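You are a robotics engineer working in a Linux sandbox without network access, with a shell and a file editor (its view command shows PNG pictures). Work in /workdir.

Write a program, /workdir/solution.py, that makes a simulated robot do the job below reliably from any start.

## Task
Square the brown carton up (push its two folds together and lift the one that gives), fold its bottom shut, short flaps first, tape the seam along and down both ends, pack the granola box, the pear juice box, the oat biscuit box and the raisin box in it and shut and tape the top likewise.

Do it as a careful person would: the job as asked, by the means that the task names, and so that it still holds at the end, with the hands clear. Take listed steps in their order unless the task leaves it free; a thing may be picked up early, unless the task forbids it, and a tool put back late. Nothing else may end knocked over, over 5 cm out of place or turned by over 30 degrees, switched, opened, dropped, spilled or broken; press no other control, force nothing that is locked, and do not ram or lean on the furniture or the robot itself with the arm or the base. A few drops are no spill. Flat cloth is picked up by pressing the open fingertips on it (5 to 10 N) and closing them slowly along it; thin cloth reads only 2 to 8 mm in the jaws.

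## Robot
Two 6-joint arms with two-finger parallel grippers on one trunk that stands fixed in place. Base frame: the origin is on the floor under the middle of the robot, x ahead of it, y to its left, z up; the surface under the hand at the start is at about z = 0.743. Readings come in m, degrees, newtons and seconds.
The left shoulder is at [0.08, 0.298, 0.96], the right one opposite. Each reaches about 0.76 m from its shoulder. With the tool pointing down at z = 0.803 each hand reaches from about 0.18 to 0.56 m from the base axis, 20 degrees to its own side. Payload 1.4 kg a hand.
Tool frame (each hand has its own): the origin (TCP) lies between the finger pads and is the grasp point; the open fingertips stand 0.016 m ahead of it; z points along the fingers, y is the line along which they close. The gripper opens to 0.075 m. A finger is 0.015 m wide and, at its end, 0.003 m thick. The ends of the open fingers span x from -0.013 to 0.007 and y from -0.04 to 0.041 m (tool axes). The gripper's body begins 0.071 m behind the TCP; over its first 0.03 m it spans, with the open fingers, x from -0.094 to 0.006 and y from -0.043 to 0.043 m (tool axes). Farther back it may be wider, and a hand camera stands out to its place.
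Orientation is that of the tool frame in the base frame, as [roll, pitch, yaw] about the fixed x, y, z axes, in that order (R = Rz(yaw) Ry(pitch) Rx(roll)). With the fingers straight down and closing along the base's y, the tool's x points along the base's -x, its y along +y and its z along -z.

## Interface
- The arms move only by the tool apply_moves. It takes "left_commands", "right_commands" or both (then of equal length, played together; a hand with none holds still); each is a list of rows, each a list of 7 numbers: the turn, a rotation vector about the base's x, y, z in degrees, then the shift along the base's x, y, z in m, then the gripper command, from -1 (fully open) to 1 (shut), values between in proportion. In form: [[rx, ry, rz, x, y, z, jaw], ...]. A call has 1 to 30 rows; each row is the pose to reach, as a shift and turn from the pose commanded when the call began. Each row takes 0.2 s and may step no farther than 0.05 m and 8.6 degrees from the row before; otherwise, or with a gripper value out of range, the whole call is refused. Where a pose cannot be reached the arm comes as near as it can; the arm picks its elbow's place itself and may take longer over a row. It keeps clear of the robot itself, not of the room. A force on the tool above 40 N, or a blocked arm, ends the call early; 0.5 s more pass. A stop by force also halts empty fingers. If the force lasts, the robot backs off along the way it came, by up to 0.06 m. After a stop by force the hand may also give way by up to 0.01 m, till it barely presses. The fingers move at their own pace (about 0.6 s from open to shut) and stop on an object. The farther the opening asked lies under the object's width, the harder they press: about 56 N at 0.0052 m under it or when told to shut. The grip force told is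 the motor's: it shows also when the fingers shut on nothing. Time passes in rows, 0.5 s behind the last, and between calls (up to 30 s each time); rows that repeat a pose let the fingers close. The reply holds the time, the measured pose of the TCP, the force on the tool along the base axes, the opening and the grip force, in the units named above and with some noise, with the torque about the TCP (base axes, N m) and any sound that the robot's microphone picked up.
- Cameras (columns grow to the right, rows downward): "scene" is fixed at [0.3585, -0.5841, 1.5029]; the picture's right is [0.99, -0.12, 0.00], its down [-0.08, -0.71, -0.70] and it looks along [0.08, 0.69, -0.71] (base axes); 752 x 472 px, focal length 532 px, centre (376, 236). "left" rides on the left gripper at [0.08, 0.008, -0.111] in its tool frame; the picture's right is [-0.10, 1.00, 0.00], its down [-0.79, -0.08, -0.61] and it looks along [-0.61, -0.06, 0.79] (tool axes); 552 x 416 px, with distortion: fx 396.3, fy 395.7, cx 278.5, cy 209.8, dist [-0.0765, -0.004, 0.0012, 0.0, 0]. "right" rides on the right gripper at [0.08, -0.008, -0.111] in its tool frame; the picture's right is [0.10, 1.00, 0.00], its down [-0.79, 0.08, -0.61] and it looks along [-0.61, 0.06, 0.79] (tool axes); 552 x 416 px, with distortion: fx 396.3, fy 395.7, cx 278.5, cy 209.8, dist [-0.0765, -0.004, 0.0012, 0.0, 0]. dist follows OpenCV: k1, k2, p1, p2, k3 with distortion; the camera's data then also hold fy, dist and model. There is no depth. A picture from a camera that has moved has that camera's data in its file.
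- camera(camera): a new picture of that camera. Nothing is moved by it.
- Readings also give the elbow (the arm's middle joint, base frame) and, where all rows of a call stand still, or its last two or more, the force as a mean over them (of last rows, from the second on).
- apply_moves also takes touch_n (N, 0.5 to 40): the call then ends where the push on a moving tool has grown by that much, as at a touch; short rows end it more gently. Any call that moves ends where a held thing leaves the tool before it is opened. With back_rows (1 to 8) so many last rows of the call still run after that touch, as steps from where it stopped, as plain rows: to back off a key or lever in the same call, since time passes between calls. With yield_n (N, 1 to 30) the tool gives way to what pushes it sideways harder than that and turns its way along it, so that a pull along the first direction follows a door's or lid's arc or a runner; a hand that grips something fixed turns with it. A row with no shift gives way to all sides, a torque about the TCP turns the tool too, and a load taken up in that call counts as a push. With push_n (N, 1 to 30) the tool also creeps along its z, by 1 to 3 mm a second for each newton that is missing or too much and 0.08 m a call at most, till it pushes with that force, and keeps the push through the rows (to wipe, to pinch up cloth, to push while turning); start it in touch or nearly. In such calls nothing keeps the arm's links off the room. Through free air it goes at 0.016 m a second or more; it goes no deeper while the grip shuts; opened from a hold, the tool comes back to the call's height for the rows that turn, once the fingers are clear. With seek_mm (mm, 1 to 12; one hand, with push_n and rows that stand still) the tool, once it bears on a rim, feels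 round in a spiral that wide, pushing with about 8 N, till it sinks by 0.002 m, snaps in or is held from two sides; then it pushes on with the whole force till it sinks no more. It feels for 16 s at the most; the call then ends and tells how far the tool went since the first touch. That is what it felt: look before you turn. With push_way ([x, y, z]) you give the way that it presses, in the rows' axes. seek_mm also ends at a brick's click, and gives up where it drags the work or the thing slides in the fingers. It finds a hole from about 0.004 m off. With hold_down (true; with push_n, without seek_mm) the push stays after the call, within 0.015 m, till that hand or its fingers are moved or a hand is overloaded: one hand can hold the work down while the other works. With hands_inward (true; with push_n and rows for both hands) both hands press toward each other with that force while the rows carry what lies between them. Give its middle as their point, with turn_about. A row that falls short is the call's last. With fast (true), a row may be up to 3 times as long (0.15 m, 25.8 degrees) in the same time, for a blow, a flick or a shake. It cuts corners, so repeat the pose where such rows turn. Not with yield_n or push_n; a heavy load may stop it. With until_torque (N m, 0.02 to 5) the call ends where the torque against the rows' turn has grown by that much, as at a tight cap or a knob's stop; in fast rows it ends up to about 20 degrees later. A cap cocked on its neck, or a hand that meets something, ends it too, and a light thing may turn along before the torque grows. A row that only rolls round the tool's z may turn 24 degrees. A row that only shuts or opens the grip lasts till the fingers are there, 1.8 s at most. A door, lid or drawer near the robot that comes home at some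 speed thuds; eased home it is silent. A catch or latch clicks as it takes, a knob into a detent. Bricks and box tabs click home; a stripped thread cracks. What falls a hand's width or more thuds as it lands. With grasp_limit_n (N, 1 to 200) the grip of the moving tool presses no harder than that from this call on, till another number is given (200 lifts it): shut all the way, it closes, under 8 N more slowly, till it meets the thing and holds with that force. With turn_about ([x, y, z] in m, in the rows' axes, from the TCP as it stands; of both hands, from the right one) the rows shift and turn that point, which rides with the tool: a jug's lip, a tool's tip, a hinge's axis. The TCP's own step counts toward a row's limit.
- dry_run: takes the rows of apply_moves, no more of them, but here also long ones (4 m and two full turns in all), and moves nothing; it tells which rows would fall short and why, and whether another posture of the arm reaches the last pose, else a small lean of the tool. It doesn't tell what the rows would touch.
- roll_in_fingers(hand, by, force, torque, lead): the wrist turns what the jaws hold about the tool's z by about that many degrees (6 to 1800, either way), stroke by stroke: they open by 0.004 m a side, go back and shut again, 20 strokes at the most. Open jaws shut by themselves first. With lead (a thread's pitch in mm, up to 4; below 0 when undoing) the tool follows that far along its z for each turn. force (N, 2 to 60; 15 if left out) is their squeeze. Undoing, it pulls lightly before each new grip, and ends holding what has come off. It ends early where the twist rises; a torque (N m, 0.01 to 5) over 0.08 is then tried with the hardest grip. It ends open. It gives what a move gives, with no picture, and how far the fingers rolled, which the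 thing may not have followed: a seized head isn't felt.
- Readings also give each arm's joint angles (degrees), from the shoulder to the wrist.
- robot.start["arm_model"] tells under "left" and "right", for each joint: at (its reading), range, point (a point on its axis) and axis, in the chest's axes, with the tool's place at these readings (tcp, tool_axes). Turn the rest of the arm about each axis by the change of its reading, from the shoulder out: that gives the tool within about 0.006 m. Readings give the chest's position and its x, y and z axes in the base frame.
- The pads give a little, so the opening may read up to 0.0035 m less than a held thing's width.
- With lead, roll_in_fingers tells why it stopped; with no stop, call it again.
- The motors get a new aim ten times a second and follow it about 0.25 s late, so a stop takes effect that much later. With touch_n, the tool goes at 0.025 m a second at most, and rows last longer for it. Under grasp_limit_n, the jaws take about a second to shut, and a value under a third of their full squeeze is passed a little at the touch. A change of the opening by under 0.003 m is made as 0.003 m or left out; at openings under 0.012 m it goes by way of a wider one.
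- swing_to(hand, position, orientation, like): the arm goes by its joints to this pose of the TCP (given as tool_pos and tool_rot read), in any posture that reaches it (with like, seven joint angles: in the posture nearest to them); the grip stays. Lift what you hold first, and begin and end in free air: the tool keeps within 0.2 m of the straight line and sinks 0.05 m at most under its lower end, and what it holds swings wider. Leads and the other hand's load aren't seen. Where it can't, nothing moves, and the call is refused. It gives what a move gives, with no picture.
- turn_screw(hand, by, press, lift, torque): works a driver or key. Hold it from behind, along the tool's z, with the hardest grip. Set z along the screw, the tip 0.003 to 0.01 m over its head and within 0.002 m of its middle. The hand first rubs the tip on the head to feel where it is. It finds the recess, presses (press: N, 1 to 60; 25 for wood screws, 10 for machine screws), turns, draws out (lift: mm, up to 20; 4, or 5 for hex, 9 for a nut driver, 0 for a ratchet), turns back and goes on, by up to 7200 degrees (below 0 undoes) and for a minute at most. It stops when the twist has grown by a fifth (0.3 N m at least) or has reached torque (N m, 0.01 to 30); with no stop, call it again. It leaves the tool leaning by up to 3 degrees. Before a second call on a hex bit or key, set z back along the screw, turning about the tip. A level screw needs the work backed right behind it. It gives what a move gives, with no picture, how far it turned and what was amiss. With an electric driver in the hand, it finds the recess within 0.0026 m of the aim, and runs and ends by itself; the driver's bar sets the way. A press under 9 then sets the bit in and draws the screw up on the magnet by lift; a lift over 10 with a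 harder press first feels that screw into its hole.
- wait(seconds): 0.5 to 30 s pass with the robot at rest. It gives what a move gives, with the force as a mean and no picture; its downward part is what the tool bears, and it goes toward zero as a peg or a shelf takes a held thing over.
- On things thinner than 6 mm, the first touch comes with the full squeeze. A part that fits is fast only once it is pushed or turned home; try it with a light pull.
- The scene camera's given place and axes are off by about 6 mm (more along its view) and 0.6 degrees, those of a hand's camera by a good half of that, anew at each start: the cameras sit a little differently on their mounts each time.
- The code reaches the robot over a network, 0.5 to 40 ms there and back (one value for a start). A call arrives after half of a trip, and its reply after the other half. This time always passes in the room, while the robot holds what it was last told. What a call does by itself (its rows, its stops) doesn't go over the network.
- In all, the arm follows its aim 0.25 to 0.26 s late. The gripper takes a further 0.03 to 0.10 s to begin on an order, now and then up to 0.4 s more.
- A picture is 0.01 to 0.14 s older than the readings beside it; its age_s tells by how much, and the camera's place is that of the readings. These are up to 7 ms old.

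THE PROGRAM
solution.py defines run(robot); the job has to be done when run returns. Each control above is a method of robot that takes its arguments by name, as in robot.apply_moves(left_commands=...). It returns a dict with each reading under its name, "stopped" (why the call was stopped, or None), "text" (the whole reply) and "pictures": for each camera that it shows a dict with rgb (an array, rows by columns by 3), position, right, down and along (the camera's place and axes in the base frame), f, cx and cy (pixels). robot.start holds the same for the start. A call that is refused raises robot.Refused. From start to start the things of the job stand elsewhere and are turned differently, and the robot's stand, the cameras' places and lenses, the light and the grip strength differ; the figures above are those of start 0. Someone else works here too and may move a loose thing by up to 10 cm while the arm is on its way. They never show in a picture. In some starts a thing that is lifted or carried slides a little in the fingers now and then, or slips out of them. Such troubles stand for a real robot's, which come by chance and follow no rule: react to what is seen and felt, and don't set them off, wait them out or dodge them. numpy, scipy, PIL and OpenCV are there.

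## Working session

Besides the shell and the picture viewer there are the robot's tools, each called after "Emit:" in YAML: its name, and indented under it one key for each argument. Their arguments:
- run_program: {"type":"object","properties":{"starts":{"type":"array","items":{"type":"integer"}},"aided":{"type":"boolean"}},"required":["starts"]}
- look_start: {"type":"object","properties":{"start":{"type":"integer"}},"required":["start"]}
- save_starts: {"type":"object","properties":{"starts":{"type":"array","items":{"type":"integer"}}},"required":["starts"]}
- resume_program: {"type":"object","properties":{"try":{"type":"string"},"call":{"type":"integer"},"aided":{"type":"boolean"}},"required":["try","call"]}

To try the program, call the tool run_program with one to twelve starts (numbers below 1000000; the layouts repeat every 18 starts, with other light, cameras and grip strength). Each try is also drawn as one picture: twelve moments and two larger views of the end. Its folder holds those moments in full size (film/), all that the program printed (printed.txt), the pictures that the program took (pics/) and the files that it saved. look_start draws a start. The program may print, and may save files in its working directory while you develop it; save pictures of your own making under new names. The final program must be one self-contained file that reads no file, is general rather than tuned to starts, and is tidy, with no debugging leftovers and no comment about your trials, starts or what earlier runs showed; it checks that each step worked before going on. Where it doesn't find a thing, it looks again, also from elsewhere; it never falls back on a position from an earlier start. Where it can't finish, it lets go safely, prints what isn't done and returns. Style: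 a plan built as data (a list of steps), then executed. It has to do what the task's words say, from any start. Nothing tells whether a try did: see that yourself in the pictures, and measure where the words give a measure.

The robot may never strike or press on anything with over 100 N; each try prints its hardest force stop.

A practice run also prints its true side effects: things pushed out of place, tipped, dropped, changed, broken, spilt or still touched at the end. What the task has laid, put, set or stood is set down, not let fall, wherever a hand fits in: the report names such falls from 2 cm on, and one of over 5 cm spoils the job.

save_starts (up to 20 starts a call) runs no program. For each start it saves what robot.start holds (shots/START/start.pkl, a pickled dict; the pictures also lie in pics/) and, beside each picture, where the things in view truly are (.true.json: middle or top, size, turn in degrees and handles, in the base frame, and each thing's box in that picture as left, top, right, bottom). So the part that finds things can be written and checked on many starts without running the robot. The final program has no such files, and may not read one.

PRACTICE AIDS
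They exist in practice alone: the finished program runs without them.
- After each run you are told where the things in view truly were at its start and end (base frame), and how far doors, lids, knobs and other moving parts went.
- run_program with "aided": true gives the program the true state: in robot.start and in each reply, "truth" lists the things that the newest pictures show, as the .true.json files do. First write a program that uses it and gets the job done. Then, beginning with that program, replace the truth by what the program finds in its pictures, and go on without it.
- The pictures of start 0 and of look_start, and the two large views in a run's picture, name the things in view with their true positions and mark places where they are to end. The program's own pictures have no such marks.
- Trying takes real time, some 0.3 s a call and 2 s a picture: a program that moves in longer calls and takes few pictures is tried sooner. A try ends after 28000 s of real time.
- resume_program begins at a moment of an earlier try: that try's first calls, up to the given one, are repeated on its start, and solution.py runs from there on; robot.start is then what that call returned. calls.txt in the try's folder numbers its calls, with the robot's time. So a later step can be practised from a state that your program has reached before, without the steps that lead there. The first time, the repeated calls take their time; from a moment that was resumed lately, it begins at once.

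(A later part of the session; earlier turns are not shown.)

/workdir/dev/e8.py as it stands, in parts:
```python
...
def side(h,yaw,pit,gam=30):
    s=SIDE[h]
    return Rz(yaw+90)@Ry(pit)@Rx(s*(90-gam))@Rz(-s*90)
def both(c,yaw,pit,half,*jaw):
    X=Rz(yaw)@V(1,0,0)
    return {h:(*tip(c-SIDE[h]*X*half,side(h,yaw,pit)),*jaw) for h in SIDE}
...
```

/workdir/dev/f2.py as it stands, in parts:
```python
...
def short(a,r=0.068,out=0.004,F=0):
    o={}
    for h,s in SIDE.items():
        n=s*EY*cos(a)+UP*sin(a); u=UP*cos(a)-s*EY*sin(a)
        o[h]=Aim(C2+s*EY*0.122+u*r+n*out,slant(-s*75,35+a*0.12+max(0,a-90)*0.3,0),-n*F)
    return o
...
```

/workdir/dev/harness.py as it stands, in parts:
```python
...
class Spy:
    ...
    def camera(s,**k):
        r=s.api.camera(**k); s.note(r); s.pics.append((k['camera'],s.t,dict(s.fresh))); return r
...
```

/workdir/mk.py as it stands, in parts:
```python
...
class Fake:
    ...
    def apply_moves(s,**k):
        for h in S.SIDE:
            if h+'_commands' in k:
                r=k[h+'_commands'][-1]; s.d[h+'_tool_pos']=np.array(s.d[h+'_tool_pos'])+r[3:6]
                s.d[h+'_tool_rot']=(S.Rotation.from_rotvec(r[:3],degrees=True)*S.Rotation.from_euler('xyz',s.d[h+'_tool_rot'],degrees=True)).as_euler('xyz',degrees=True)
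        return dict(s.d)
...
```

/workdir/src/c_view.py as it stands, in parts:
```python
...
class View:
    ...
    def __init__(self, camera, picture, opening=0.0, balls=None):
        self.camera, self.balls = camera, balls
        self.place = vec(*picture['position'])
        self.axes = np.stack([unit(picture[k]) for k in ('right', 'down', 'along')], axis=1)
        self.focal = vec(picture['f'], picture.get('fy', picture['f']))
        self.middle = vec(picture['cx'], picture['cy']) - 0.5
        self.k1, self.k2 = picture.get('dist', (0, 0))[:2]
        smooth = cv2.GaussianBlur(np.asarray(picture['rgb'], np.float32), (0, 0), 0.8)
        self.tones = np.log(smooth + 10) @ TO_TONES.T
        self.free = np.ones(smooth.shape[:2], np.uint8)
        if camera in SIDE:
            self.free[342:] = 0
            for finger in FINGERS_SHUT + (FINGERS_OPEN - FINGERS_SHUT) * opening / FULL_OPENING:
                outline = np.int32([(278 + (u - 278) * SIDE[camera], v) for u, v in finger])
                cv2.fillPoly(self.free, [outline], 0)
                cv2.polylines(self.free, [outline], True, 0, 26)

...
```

View /workdir/v/a.png

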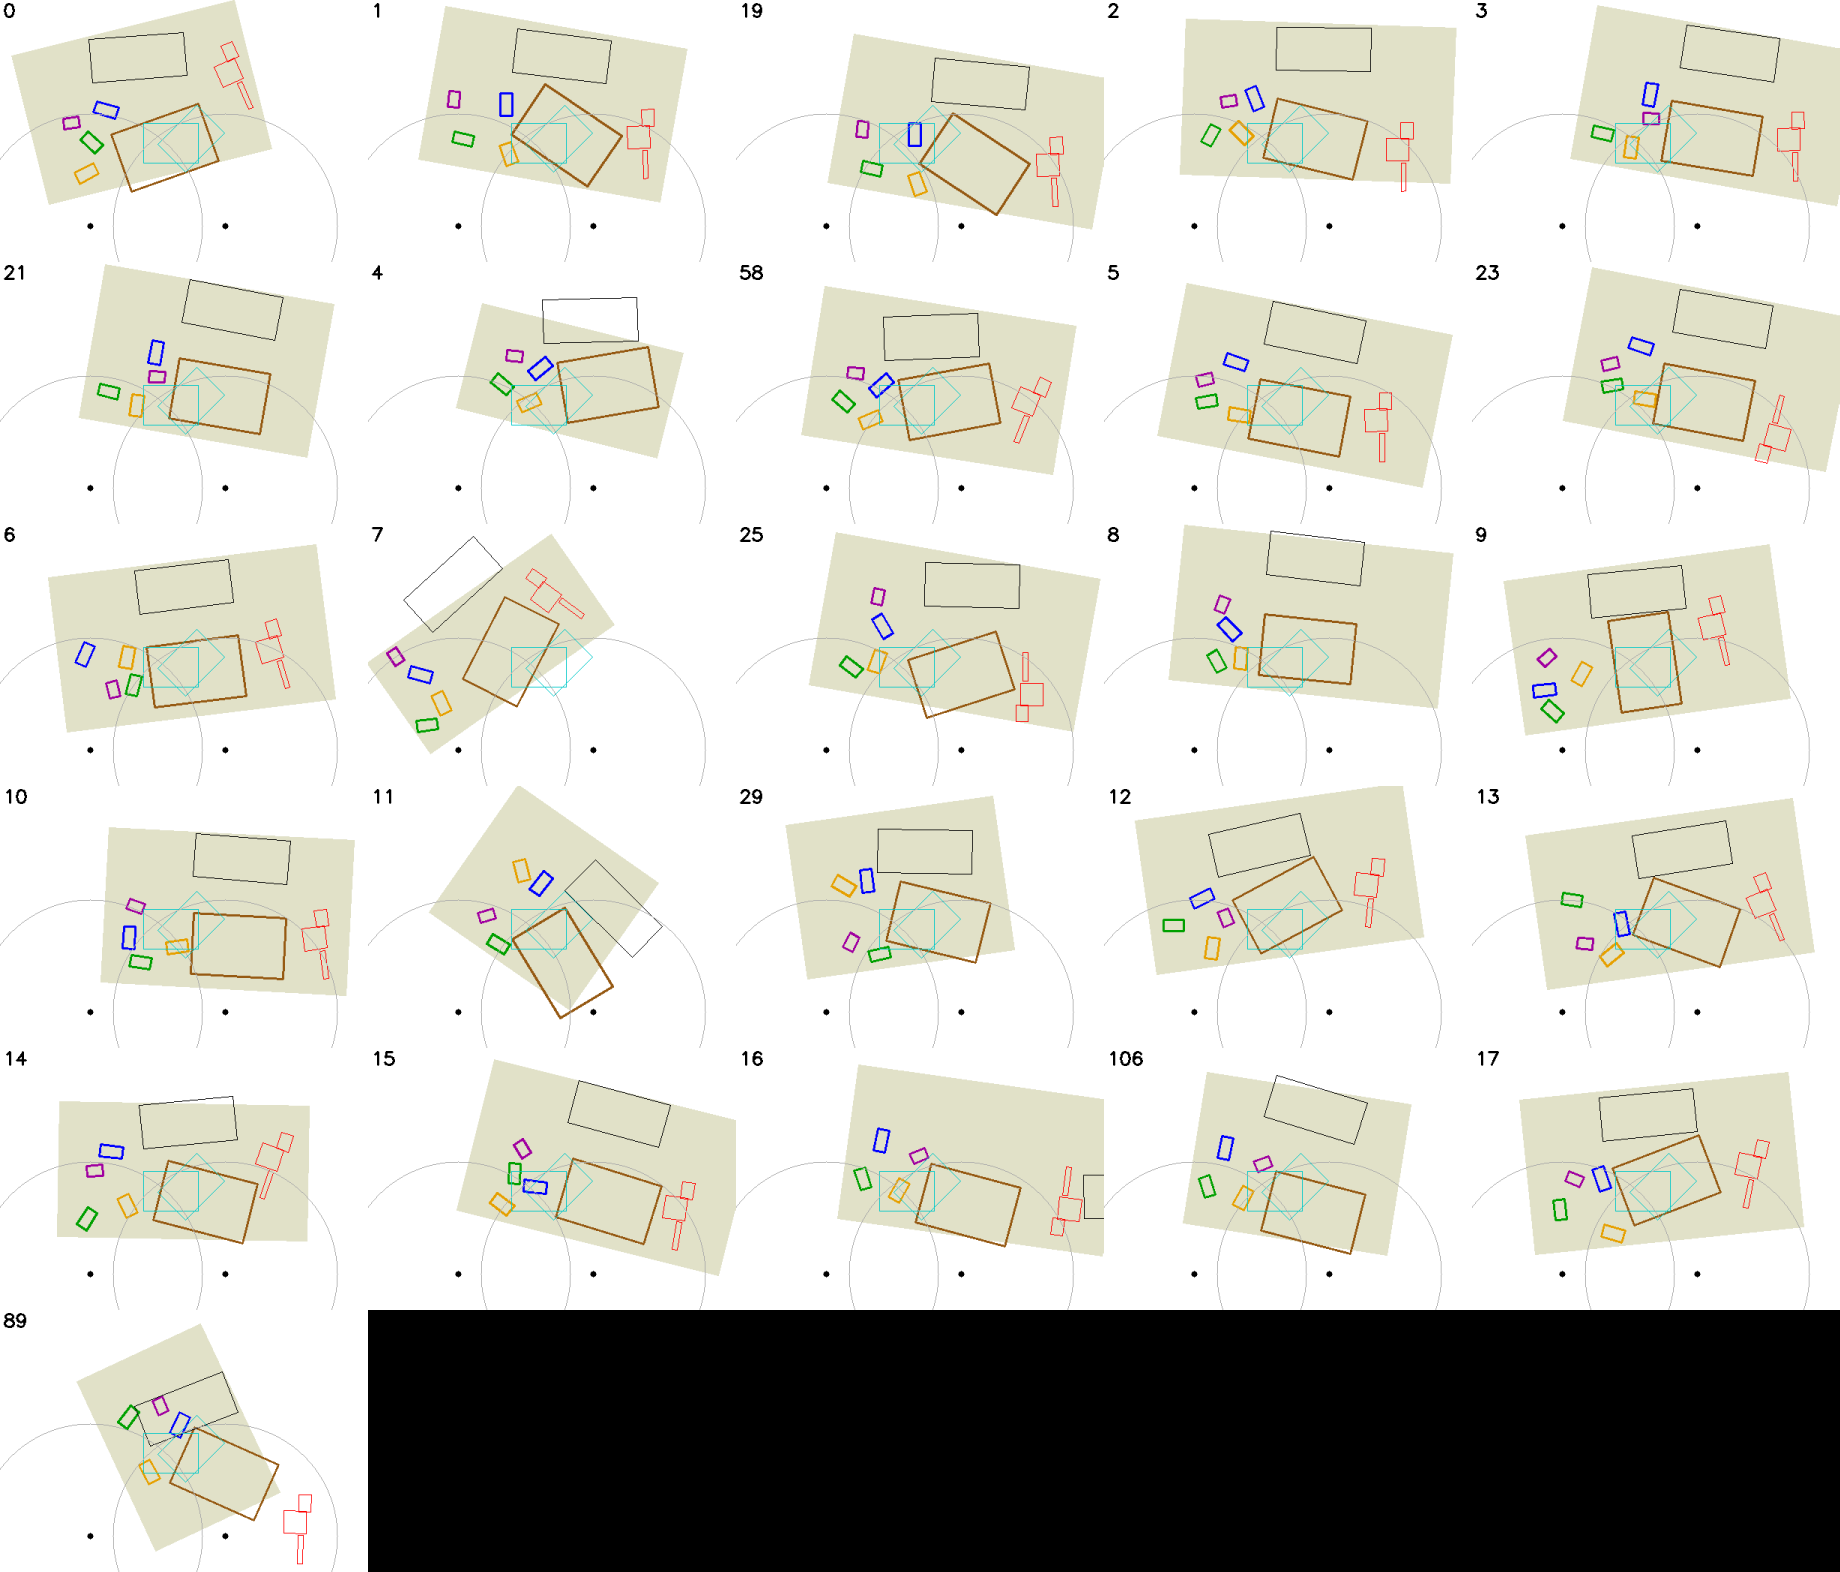

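```bash
cd /workdir && mkdir -p old && cp -r src old/src1 && cp dev/harness.py mk.py old/
cat > src/a_geometry.py <<'E'
import copy
import itertools
import math
from dataclasses import dataclass, field, replace

import cv2
import numpy as np
from scipy import linalg, optimize
from scipy.spatial.transform import Rotation


class Failed(Exception):
    """A step did not work."""


# ---------------------------------------------------------------- geometry
# Lengths are in metres, angles in degrees. Most functions also take whole arrays of candidates.

def vec(*values):
    return np.stack(np.broadcast_arrays(*values), axis=-1).astype(float)


ZERO, EX, EY, UP = vec(0, 0, 0), vec(1, 0, 0), vec(0, 1, 0), vec(0, 0, 1)
LEVEL = EX + EY


def norm(v):
    return np.linalg.norm(v, axis=-1)


def unit(v):
    return v / np.linalg.norm(v, axis=-1, keepdims=True)


def sin(degrees):
    return np.sin(np.radians(degrees))


def cos(degrees):
    return np.cos(np.radians(degrees))


def angle_of(x, y):
    return np.degrees(np.arctan2(y, x))


def heading(v):
    return angle_of(v[..., 0], v[..., 1])


def direction(degrees):
    return vec(cos(degrees), sin(degrees), 0)


def wrap(degrees, period=360):
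    return (degrees + period / 2) % period - period / 2


def about_axis(i, degrees):
    c, s, j, k = cos(degrees), sin(degrees), (i + 1) % 3, (i + 2) % 3
    R = np.zeros(np.shape(c) + (3, 3))
    R[..., i, i], R[..., j, j], R[..., k, k], R[..., k, j], R[..., j, k] = 1, c, c, s, -s
    return R


def Rx(degrees):
    return about_axis(0, degrees)


def Ry(degrees):
    return about_axis(1, degrees)


def Rz(degrees):
    return about_axis(2, degrees)


def slant(azimuth, dip, roll=0):
    """The axes of a tool that points along an azimuth and dips below the horizon."""
    return Rz(azimuth) @ Ry(90 + dip) @ Rz(roll)


def turned(R, v):
    return (R @ v[..., None])[..., 0]


def from_rotvec(degrees):
    return Rotation.from_rotvec(degrees, degrees=True).as_matrix()


def to_rotvec(R):
    return Rotation.from_matrix(R).as_rotvec(degrees=True)


def combinations(*choices):
    """One flat array for each list of choices, together covering all combinations."""
    return [axis.ravel().astype(float) for axis in np.meshgrid(*choices)]


@dataclass
class Block:
    """A cuboid: its middle, its axes and its edge lengths."""
    centre: np.ndarray
    R: np.ndarray
    size: np.ndarray

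    def distance(self, points):
        d = np.abs((points - self.centre) @ self.R) - self.size / 2
        return norm(np.maximum(d, 0)) + np.minimum(d.max(axis=-1), 0)


def distance_to(blocks, points):
    return np.min([block.distance(points) for block in blocks], axis=0)

E
cat > src/b_arm.py <<'E'

# ---------------------------------------------------------------- the arms

SIDE = {'left': 1.0, 'right': -1.0}
OTHER = {'left': 'right', 'right': 'left'}
ARM_BASE = {hand: vec(0.06, 0.3 * side, 0.96) for hand, side in SIDE.items()}
UPPER_ARM, FOREARM, FOREARM_BEND, WRIST = 0.264, 0.2523, 13.76, 0.074
WRIST_TO_TCP = vec(0.044, 0, 0.1665)
Q_MIN, Q_MAX = vec(-148, -88, 20, -88, -88, -118), vec(173, 118, 175, 88, 88, 118)
SWEEP = vec(8, 7, 6, 4, 3, 2) / 1000               # about how far the hand goes per degree of a joint
STIFFNESS = vec(80, 80, 80, 10, 10, 10)            # N m per radian
FRICTION = vec(0.3, 0.95, 1.1, 0.6, 0.6, 0.45)     # degrees by which a joint trails
FULL_OPENING = 0.075
TIP = vec(-0.003, 0, 0.016)                        # between the fingertips, in the tool frame
TRUNK = Block(vec(-0.05, 0, 0.766), np.eye(3), vec(0.40, 0.84, 0.20))


def joint_places(hand, q):
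    """Shoulder, elbow, both wrist joints and the tool's axes for joint angles q."""
    azimuth, lift, bend, flex, yaw, roll = np.moveaxis(q, -1, 0)
    pitch = lift + bend + flex
    pitches = vec(90, lift, lift + bend - FOREARM_BEND, pitch)[..., None]
    links = (sin(pitches) * direction(azimuth)[..., None, :] + cos(pitches) * UP)
    places = ARM_BASE[hand] + np.cumsum(links * [[0.02], [UPPER_ARM], [FOREARM], [WRIST]], axis=-2)
    return *np.moveaxis(places, -2, 0), Rz(azimuth) @ Ry(pitch) @ Rx(yaw) @ Rz(roll)


def forward(hand, q):
    *_, knuckle, R = joint_places(hand, q)
    return knuckle + R @ WRIST_TO_TCP, R


def inverse(hand, p, R):
    """Joint angles for a tool pose, and how many degrees they stay inside their range."""
    c = p - R @ WRIST_TO_TCP - ARM_BASE[hand]
    azimuth = heading(c)
    M = Rz(-azimuth) @ R
    yaw = -np.degrees(np.arcsin(np.clip(M[..., 1, 2], -1, 1)))
    pitch = (angle_of(M[..., 2, 2], M[..., 0, 2]) + 30) % 360 - 30
    out, up = norm(c * LEVEL) - 0.02 - WRIST * sin(pitch), c[..., 2] - WRIST * cos(pitch)
    span = np.hypot(out, up)
    bend = np.degrees(np.arccos(np.clip((span ** 2 - UPPER_ARM ** 2 - FOREARM ** 2) / (2 * UPPER_ARM * FOREARM), -1, 1)))
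    shoulder = angle_of(up, out) - angle_of(UPPER_ARM + FOREARM * cos(bend), FOREARM * sin(bend))
    elbow = bend + FOREARM_BEND
    q = vec(azimuth, shoulder, elbow, pitch - shoulder - elbow, yaw, angle_of(M[..., 1, 1], M[..., 1, 0]))
    return q, np.minimum(np.minimum(q - Q_MIN, Q_MAX - q).min(axis=-1), (UPPER_ARM + FOREARM - span) * 600)


def lean_for(hand, q, force, point):
    """How far the soft joints must be aimed past q to exert a force at a point of the tool."""
    shoulder, elbow, wrist, knuckle, R = joint_places(hand, q)
    at = knuckle + R @ (WRIST_TO_TCP + point)
    across = Rz(q[0])[:, 1]
    axes = np.array([UP, across, across, across, R @ Rz(-q[5])[:, 0], R[:, 2]])
    places = np.array([ARM_BASE[hand], shoulder, elbow, wrist, knuckle, knuckle])
    return np.degrees(np.cross(axes, at - places) @ force / STIFFNESS)


def hand_balls(opening):
    """Balls that cover the hand and its camera: x, y, z in the tool frame, radius, and leeway for touching."""
    half = opening / 2
    paired = np.array([(-0.003, half + 0.001, 0.009, 0.007, 0.03), (-0.010, half + 0.003, -0.012, 0.012, 0.025),
                       (-0.020, 0.7 * half + 0.008, -0.038, 0.020, 0.015),
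                       (-0.016, 0.021, -0.082, 0.024, 0.005), (-0.071, 0.021, -0.086, 0.024, 0.005)])
    single = [(-0.044, 0, -0.125, 0.036, 0), (0.082, 0, -0.122, 0.027, 0), (0.03, 0, -0.13, 0.014, 0)]
    return np.vstack([paired, paired * (1, -1, 1, 1, 1), single])


@dataclass
class Aim:
    """Where a point of the tool is to be, how the tool is turned and what force it exerts there."""
    p: np.ndarray
    R: np.ndarray
    force: np.ndarray = field(default_factory=ZERO.copy)
    point: np.ndarray = field(default_factory=TIP.copy)

    @property
    def tcp(self):
        return self.p - self.R @ self.point

    def __getitem__(self, index):
        return replace(self, p=self.p[index] if self.p.ndim > 1 else self.p,
                       R=self.R[index] if self.R.ndim > 2 else self.R)

    def shifted(self, by, force=ZERO):
        return replace(self, p=self.p + by, force=force)

    def toward(self, goal, share):
        start = self.tcp + self.R @ goal.point
        return Aim(start + (goal.p - start) * share, from_rotvec(to_rotvec(goal.R @ self.R.T) * share) @ self.R,
                   self.force + (goal.force - self.force) * share, goal.point)

    def rows_to(self, goal, step, turn):
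        shift, angle = norm(goal.p - self.tcp - self.R @ goal.point), norm(to_rotvec(goal.R @ self.R.T))
        return max(1, math.ceil(max(shift / step, angle / turn, norm(goal.force - self.force) / 4) - 1e-6))


class Arm:
    """What is known of one arm: its aim, its last command and what it carries."""

    def __init__(self, hand):
        self.hand = hand
        self.opening = FULL_OPENING
        self.twist = np.eye(3)                     # from the tool's axes as read to the real ones
        self.aim = self.q = self.command = self.drag = self.trim = None
        self.weight = self.weight_at = self.load_balls = None
        self.carry()

    def start_from(self, p, R):
        self.command, self.aim = Aim(p, R, point=ZERO), Aim(p, R @ self.twist, point=ZERO)
        self.q = inverse(self.hand, p, R)[0]
        self.drag, self.trim = np.zeros(6), np.zeros(6)

    def carry(self, weight=0.0, weight_at=ZERO, balls=()):
        self.weight, self.weight_at, self.load_balls = weight, weight_at, np.reshape(balls, (-1, 5))

    def balls(self, q, opening=None):
        """Centres, radii and leeways of the balls that cover the arm; the last eight are its links."""
        tool = np.vstack([hand_balls(self.opening if opening is None else opening), self.load_balls])
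        shoulder, elbow, wrist, knuckle, R = joint_places(self.hand, q)
        links = [knuckle, *(wrist + (elbow - wrist) * k for k in (0, 0.25, 0.5, 0.75, 1)),
                 *(elbow + (shoulder - elbow) * k for k in (0.3, 0.6))]
        on_tool = knuckle[..., None, :] + (tool[:, :3] @ self.twist.T + WRIST_TO_TCP) @ np.swapaxes(R, -1, -2)
        return (np.concatenate([on_tool, np.stack(links, axis=-2)], axis=-2),
                np.r_[tool[:, 3], 0.05, 0.045, 0.04, 0.04, 0.045, 0.055, 0.045, 0.045], np.r_[tool[:, 4], np.zeros(8)])

    def joints(self, aim):
        return inverse(self.hand, aim.tcp, aim.R @ self.twist.T)

    def aim_at(self, q):
        p, R = forward(self.hand, q)
        return Aim(p, R @ self.twist, point=ZERO)

    def solve(self, aim):
        """Joint angles for an aim; at the end of the arm's reach the tool may lean a little."""
        def miss(angles):
            got = self.aim_at(angles)
            return np.r_[(got.p + got.R @ aim.point - aim.p) / 0.004, to_rotvec(got.R @ aim.R.T) / 15]

        q, slack = self.joints(aim)
        if slack < 2:
            low, high = Q_MIN + vec(2, 2, 12, 2, 2, 2), Q_MAX - 2
            q = optimize.least_squares(miss, np.clip(q, low + 0.01, high - 0.01), bounds=(low, high), max_nfev=20).x
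            if norm(miss(q)) > 1:
                raise Failed(f'the {self.hand} hand cannot reach {aim.p.round(3)}')
        return q

    def commands(self, path, joints):
        """Poses to command so that the soft, sticky joints follow a path of aims."""
        result = []
        for aim, q, ahead in zip(path, joints, joints[1:] + joints[-1:]):
            self.drag = np.clip(self.drag + 6 * (q - self.q), -FRICTION, FRICTION)
            self.aim, self.q = aim, q
            lean = lean_for(self.hand, q, aim.force, aim.point) + lean_for(self.hand, q, self.weight * UP, self.weight_at)
            lead = (ahead - q) * (0, 0, 0, 0.6, 0.6, 0.6)
            target = np.clip(q + self.drag + self.trim + lean + lead, Q_MIN + 1, Q_MAX - 1)
            result.append(Aim(*forward(self.hand, target), point=ZERO))
        return result


class Robot:
    """Moves both arms along lines, with forces, and round obstacles."""

    def __init__(self, api):
        self.api = api
        self.reply = api.start
        self.heard = ''
        self.random = np.random.default_rng(0)
        self.arms = {hand: Arm(hand) for hand in SIDE}
        for hand, arm in self.arms.items():
            arm.start_from(*self.reading(hand))

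    def reading(self, hand):
        R = Rotation.from_euler('xyz', self.reply[hand + '_tool_rot'], degrees=True).as_matrix()
        return vec(*self.reply[hand + '_tool_pos']), R

    def place(self, hand):
        """Where the aimed point of a tool has got to."""
        (p, R), arm = self.reading(hand), self.arms[hand]
        return p + R @ arm.twist @ arm.aim.point

    def aim(self, hand):
        return self.arms[hand].aim

    def opening(self, hand):
        return self.reply[hand + '_opening']

    def picture(self, camera):
        return self.api.camera(camera=camera)['pictures'][camera]

    def play(self, paths, rest=1, **options):
        """Follow one aim a row with each hand in paths; raises Failed where the robot stops short."""
        count = max(map(len, paths.values())) + rest
        paths = {hand: path + path[-1:] * (count - len(path)) for hand, path in paths.items()}
        joints = {hand: [self.arms[hand].solve(aim) for aim in path] for hand, path in paths.items()}
        marks = {hand: [self.arms[hand].command] + self.arms[hand].commands(paths[hand], joints[hand]) for hand in paths}
        rows = {hand: [] for hand in paths}
        for i in range(count):
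            parts = max(m[i].rows_to(m[i + 1], 0.048, 8.4) for m in marks.values())
            for hand, m in marks.items():
                rows[hand] += [m[i].toward(m[i + 1], (k + 1) / parts) for k in range(parts)]
        for first in range(0, max(map(len, rows.values())), 30):
            call = {}
            for hand in paths:
                origin = rows[hand][first - 1] if first else marks[hand][0]
                jaw = 1 - 2 * self.arms[hand].opening / FULL_OPENING
                call[hand + '_commands'] = [np.r_[to_rotvec(row.R @ origin.R.T), row.p - origin.p, jaw].tolist()
                                            for row in rows[hand][first:first + 30]]
            self.reply = self.api.apply_moves(**call, **options)
            self.heard += ''.join(line for line in self.reply['text'].splitlines() if 'heard' in line)
            if self.reply['stopped'] or 'out of reach' in self.reply['text']:
                reason = self.reply['stopped'] or 'a pose was out of reach'
                self.take_bearings()
                raise Failed(f'the arms stopped short: {reason}')

    def take_bearings(self):
        """After a stop, make the measured poses the commanded ones."""
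        for hand, arm in self.arms.items():
            arm.start_from(*self.reading(hand))
            try:
                self.reply = self.api.swing_to(hand=hand, position=self.reply[hand + '_tool_pos'],
                                               orientation=self.reply[hand + '_tool_rot'])
            except self.api.Refused:
                pass

    def move(self, step=0.035, turn=7.0, rest=1, **routes):
        """Go on straight lines through one aim or a list of aims per hand; the hands keep in step."""
        routes = {hand: [self.aim(hand)] + (r if isinstance(r, list) else [r]) for hand, r in routes.items()}
        legs = max(map(len, routes.values()))
        routes = {hand: r + r[-1:] * (legs - len(r)) for hand, r in routes.items()}
        paths = {hand: [] for hand in routes}
        for i in range(legs - 1):
            count = max(r[i].rows_to(r[i + 1], step, turn) for r in routes.values())
            for hand, r in routes.items():
                paths[hand] += [r[i].toward(r[i + 1], (k + 1) / count) for k in range(count)]
        self.play(paths, rest)

    def follow(self, stages, **pace):
        """Move through a list of stages, each with one aim per hand."""
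        self.move(**pace, **{hand: [stage[hand] for stage in stages] for hand in stages[0]})

    def grip(self, limit=200, **openings):
        for hand, opening in openings.items():
            self.arms[hand].opening = opening
        self.play({hand: [self.aim(hand)] for hand in openings}, rest=3, grasp_limit_n=limit)

    def stiffen(self, *hands, gain=0.6):
        """From now on, make up for part of what the joints miss of their aim."""
        for hand in hands:
            arm, most = self.arms[hand], vec(2, 2, 2, 6, 6, 3)
            arm.trim = np.clip(arm.trim + gain * (arm.q - inverse(hand, *self.reading(hand))[0]), -most, most)

    def relax(self, *hands):
        for hand in hands:
            self.arms[hand].trim = np.zeros(6)

    def settle(self, *hands):
        """Bring tools that hang in free air right to their aims."""
        self.stiffen(*hands, gain=0.9)
        self.play({hand: [self.aim(hand)] for hand in hands})

    def apart(self, left, right):
        """The least distance between the arms, for joint angles of both."""
        (a, a_radii, _), (b, b_radii, _) = self.arms['left'].balls(left), self.arms['right'].balls(right)
        return np.min(norm(a[..., None, :] - b[..., None, :, :]) - b_radii - a_radii[:, None], axis=(-1, -2))

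    def room(self, hand, q, obstacles, other=None, opening=None, touching=False):
        """An arm's least distance from the obstacles, the robot's body and the other arm at angles `other`."""
        centres, radii, leeway = self.arms[hand].balls(q, opening)
        foot = Block(ARM_BASE[hand] - 0.03 * UP, np.eye(3), vec(0.13, 0.13, 0.16))
        gap = np.minimum((distance_to([TRUNK, *obstacles], centres) - radii + touching * leeway).min(axis=-1),
                         (foot.distance(centres) - radii)[..., :-6].min(axis=-1))
        return gap if other is None else np.minimum(gap, self.apart(**{hand: q, OTHER[hand]: other}) - 0.01)

    def comfort(self, hand, stages, opening=None):
        """How much room and reach candidates have to spare; a stage is (aims, obstacles[, the other arm's angles])."""
        solved = [self.arms[hand].joints(stage[0]) for stage in stages]
        spare = np.atleast_1d(0.002 * np.min(np.broadcast_arrays(*[slack for _, slack in solved]), axis=0))
        for (q, _), (_, *around) in zip(solved, stages):
            fit = spare > 0
            q = np.broadcast_to(q, (len(spare), 6))[fit]
            spare[fit] = np.minimum(spare[fit], self.room(hand, q, *around, opening=opening, touching=True))
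        return spare

    def route(self, hand, goal, obstacles, other, clearance=0.025):
        """Joint angles that lead to the goal with room to spare, by way of up to two corners."""
        start = self.arms[hand].q
        at_start, at_goal = self.room(hand, np.array([start, goal]), obstacles, other) - 0.003

        def clear(a, b):
            q = np.linspace(a, b, int(norm((b - a) * SWEEP) / 0.015) + 2)
            needed = np.minimum(at_start + 0.1 * norm((q - start) * SWEEP), at_goal + 0.1 * norm((q - goal) * SWEEP))
            return np.all(self.room(hand, q, obstacles, other) >= np.minimum(needed, clearance))

        if clear(start, goal):
            return [start, goal]
        scatter = self.random.normal(0, (0.6, 0.6, 0.7, 1, 1, 1), (1200, 6)) * np.linspace(8, 70, 1200)[:, None]
        corners = np.clip(start + (goal - start) * self.random.uniform(size=(1200, 1)) + scatter,
                          Q_MIN + (50, 30, 18, 4, 4, 4), Q_MAX - (80, 20, 14, 4, 4, 4))
        from_start, from_goal = [], [goal]
        for q in corners[self.room(hand, corners, obstacles, other) > clearance]:
            if clear(start, q):
                from_start.append(q)
                for corner in from_goal[:8]:
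                    if clear(q, corner):
                        return [start, q, corner, goal]
            elif clear(q, goal):
                from_goal.append(q)
                for corner in from_start[:8]:
                    if clear(corner, q):
                        return [start, corner, q, goal]
        raise Failed(f'the {hand} arm finds no free way')

    def travel(self, obstacles, opening=None, pace=1.0, **goals):
        """Go to aims through free air: both hands at once where they stay apart, else in the order given."""
        ends, ways = {hand: arm.q for hand, arm in self.arms.items()}, {}
        for hand, goal in goals.items():
            arm = self.arms[hand]
            final = arm.opening if opening is None else opening
            arm.opening, ends[hand] = max(arm.opening, final), arm.solve(goal)
            corners = self.route(hand, ends[hand], obstacles, ends[OTHER[hand]])
            arm.opening = final
            counts = np.ceil(np.max(np.abs(np.diff(corners, axis=0)) / (5, 6, 7, 7, 7, 8), axis=1) / pace).astype(int)
            ways[hand] = np.vstack([np.linspace(a, b, n, endpoint=False) for a, b, n in zip(corners, corners[1:], counts)]
                                   + [ends[hand]])
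        self.relax(*goals)
        rows = np.arange(max(map(len, ways.values())))
        at_once = len(ways) < 2 or self.apart(**{h: q[np.minimum(rows, len(q) - 1)] for h, q in ways.items()}).min() > 0.04
        paths = {hand: [self.arms[hand].aim_at(q) for q in way[1:-1]] + [goals[hand]] for hand, way in ways.items()}
        for group in [paths] if at_once else [{hand: path} for hand, path in paths.items()]:
            self.play(group)

E
python3 - <<'E'
import re
s=open('/workdir/src/c_view.py').read()
s=s.replace("np.stack([unit(picture[k]) for k in ('right', 'down', 'along')], axis=1)","unit(np.array([picture[k] for k in ('right', 'down', 'along')], float)).T")
open('/workdir/src/c_view.py','w').write(s)
E
grep -h "heard" runs/03[457]*/out.txt | head -8; grep -h "stopped\|!!" runs/0[23]*/out.txt | grep -v heard | cut -c1-400 | sort | uniq | head -12; python3 --version
```

```text
   !! apply_moves ['heard: rip']
   !! apply_moves ['heard: rip']
   !! apply_moves ['heard: rip']
   !! apply_moves ['heard: rip, rip']
   !! apply_moves ['heard: rip, snap, rip']
   !! apply_moves ['heard: rip']
   !! apply_moves ['heard: rip']
   !! apply_moves ['heard: rip, snap']
    raise Failed(f'the arms stopped short: {reason}')
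   !! ["right hand out of reach, approached as far as the arm can: row 1 (row 1: the arm would meet the robot's body; short by 0.022 m and 0.0 degrees)"]
   !! ["right hand out of reach, approached as far as the arm can: row 5 (row 5: the arm would meet the robot's body; short by 0.005 m and 1.0 degrees)"]
   !! apply_moves ['right hand out of reach, approached as far as the arm can: row 3 (row 3: the arm would meet the other arm; short by 0.003 m and 0.0 degrees)']
   !! apply_moves ['stopped in row 10 (left hand): the force on the tool passed its limit at 40 N (the readings are from after the stop); the commanded pose is now the measured one']
   !! apply_moves ['stopped in row 4 (left hand): the held thing left the tool; the commanded pose is now the measured one']
<run_path>.Failed: the arms stopped short: a pose was out of reach
<run_path>.Failed: the arms stopped short: stopped in row 10 (left hand): the force on the tool passed its limit at 40 N (the readings are from after the stop); the commanded pose is now the measured one
<run_path>.Failed: the arms stopped short: stopped in row 4 (left hand): the held thing left the tool; the commanded pose is now the measured one
Python 3.13.15
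```

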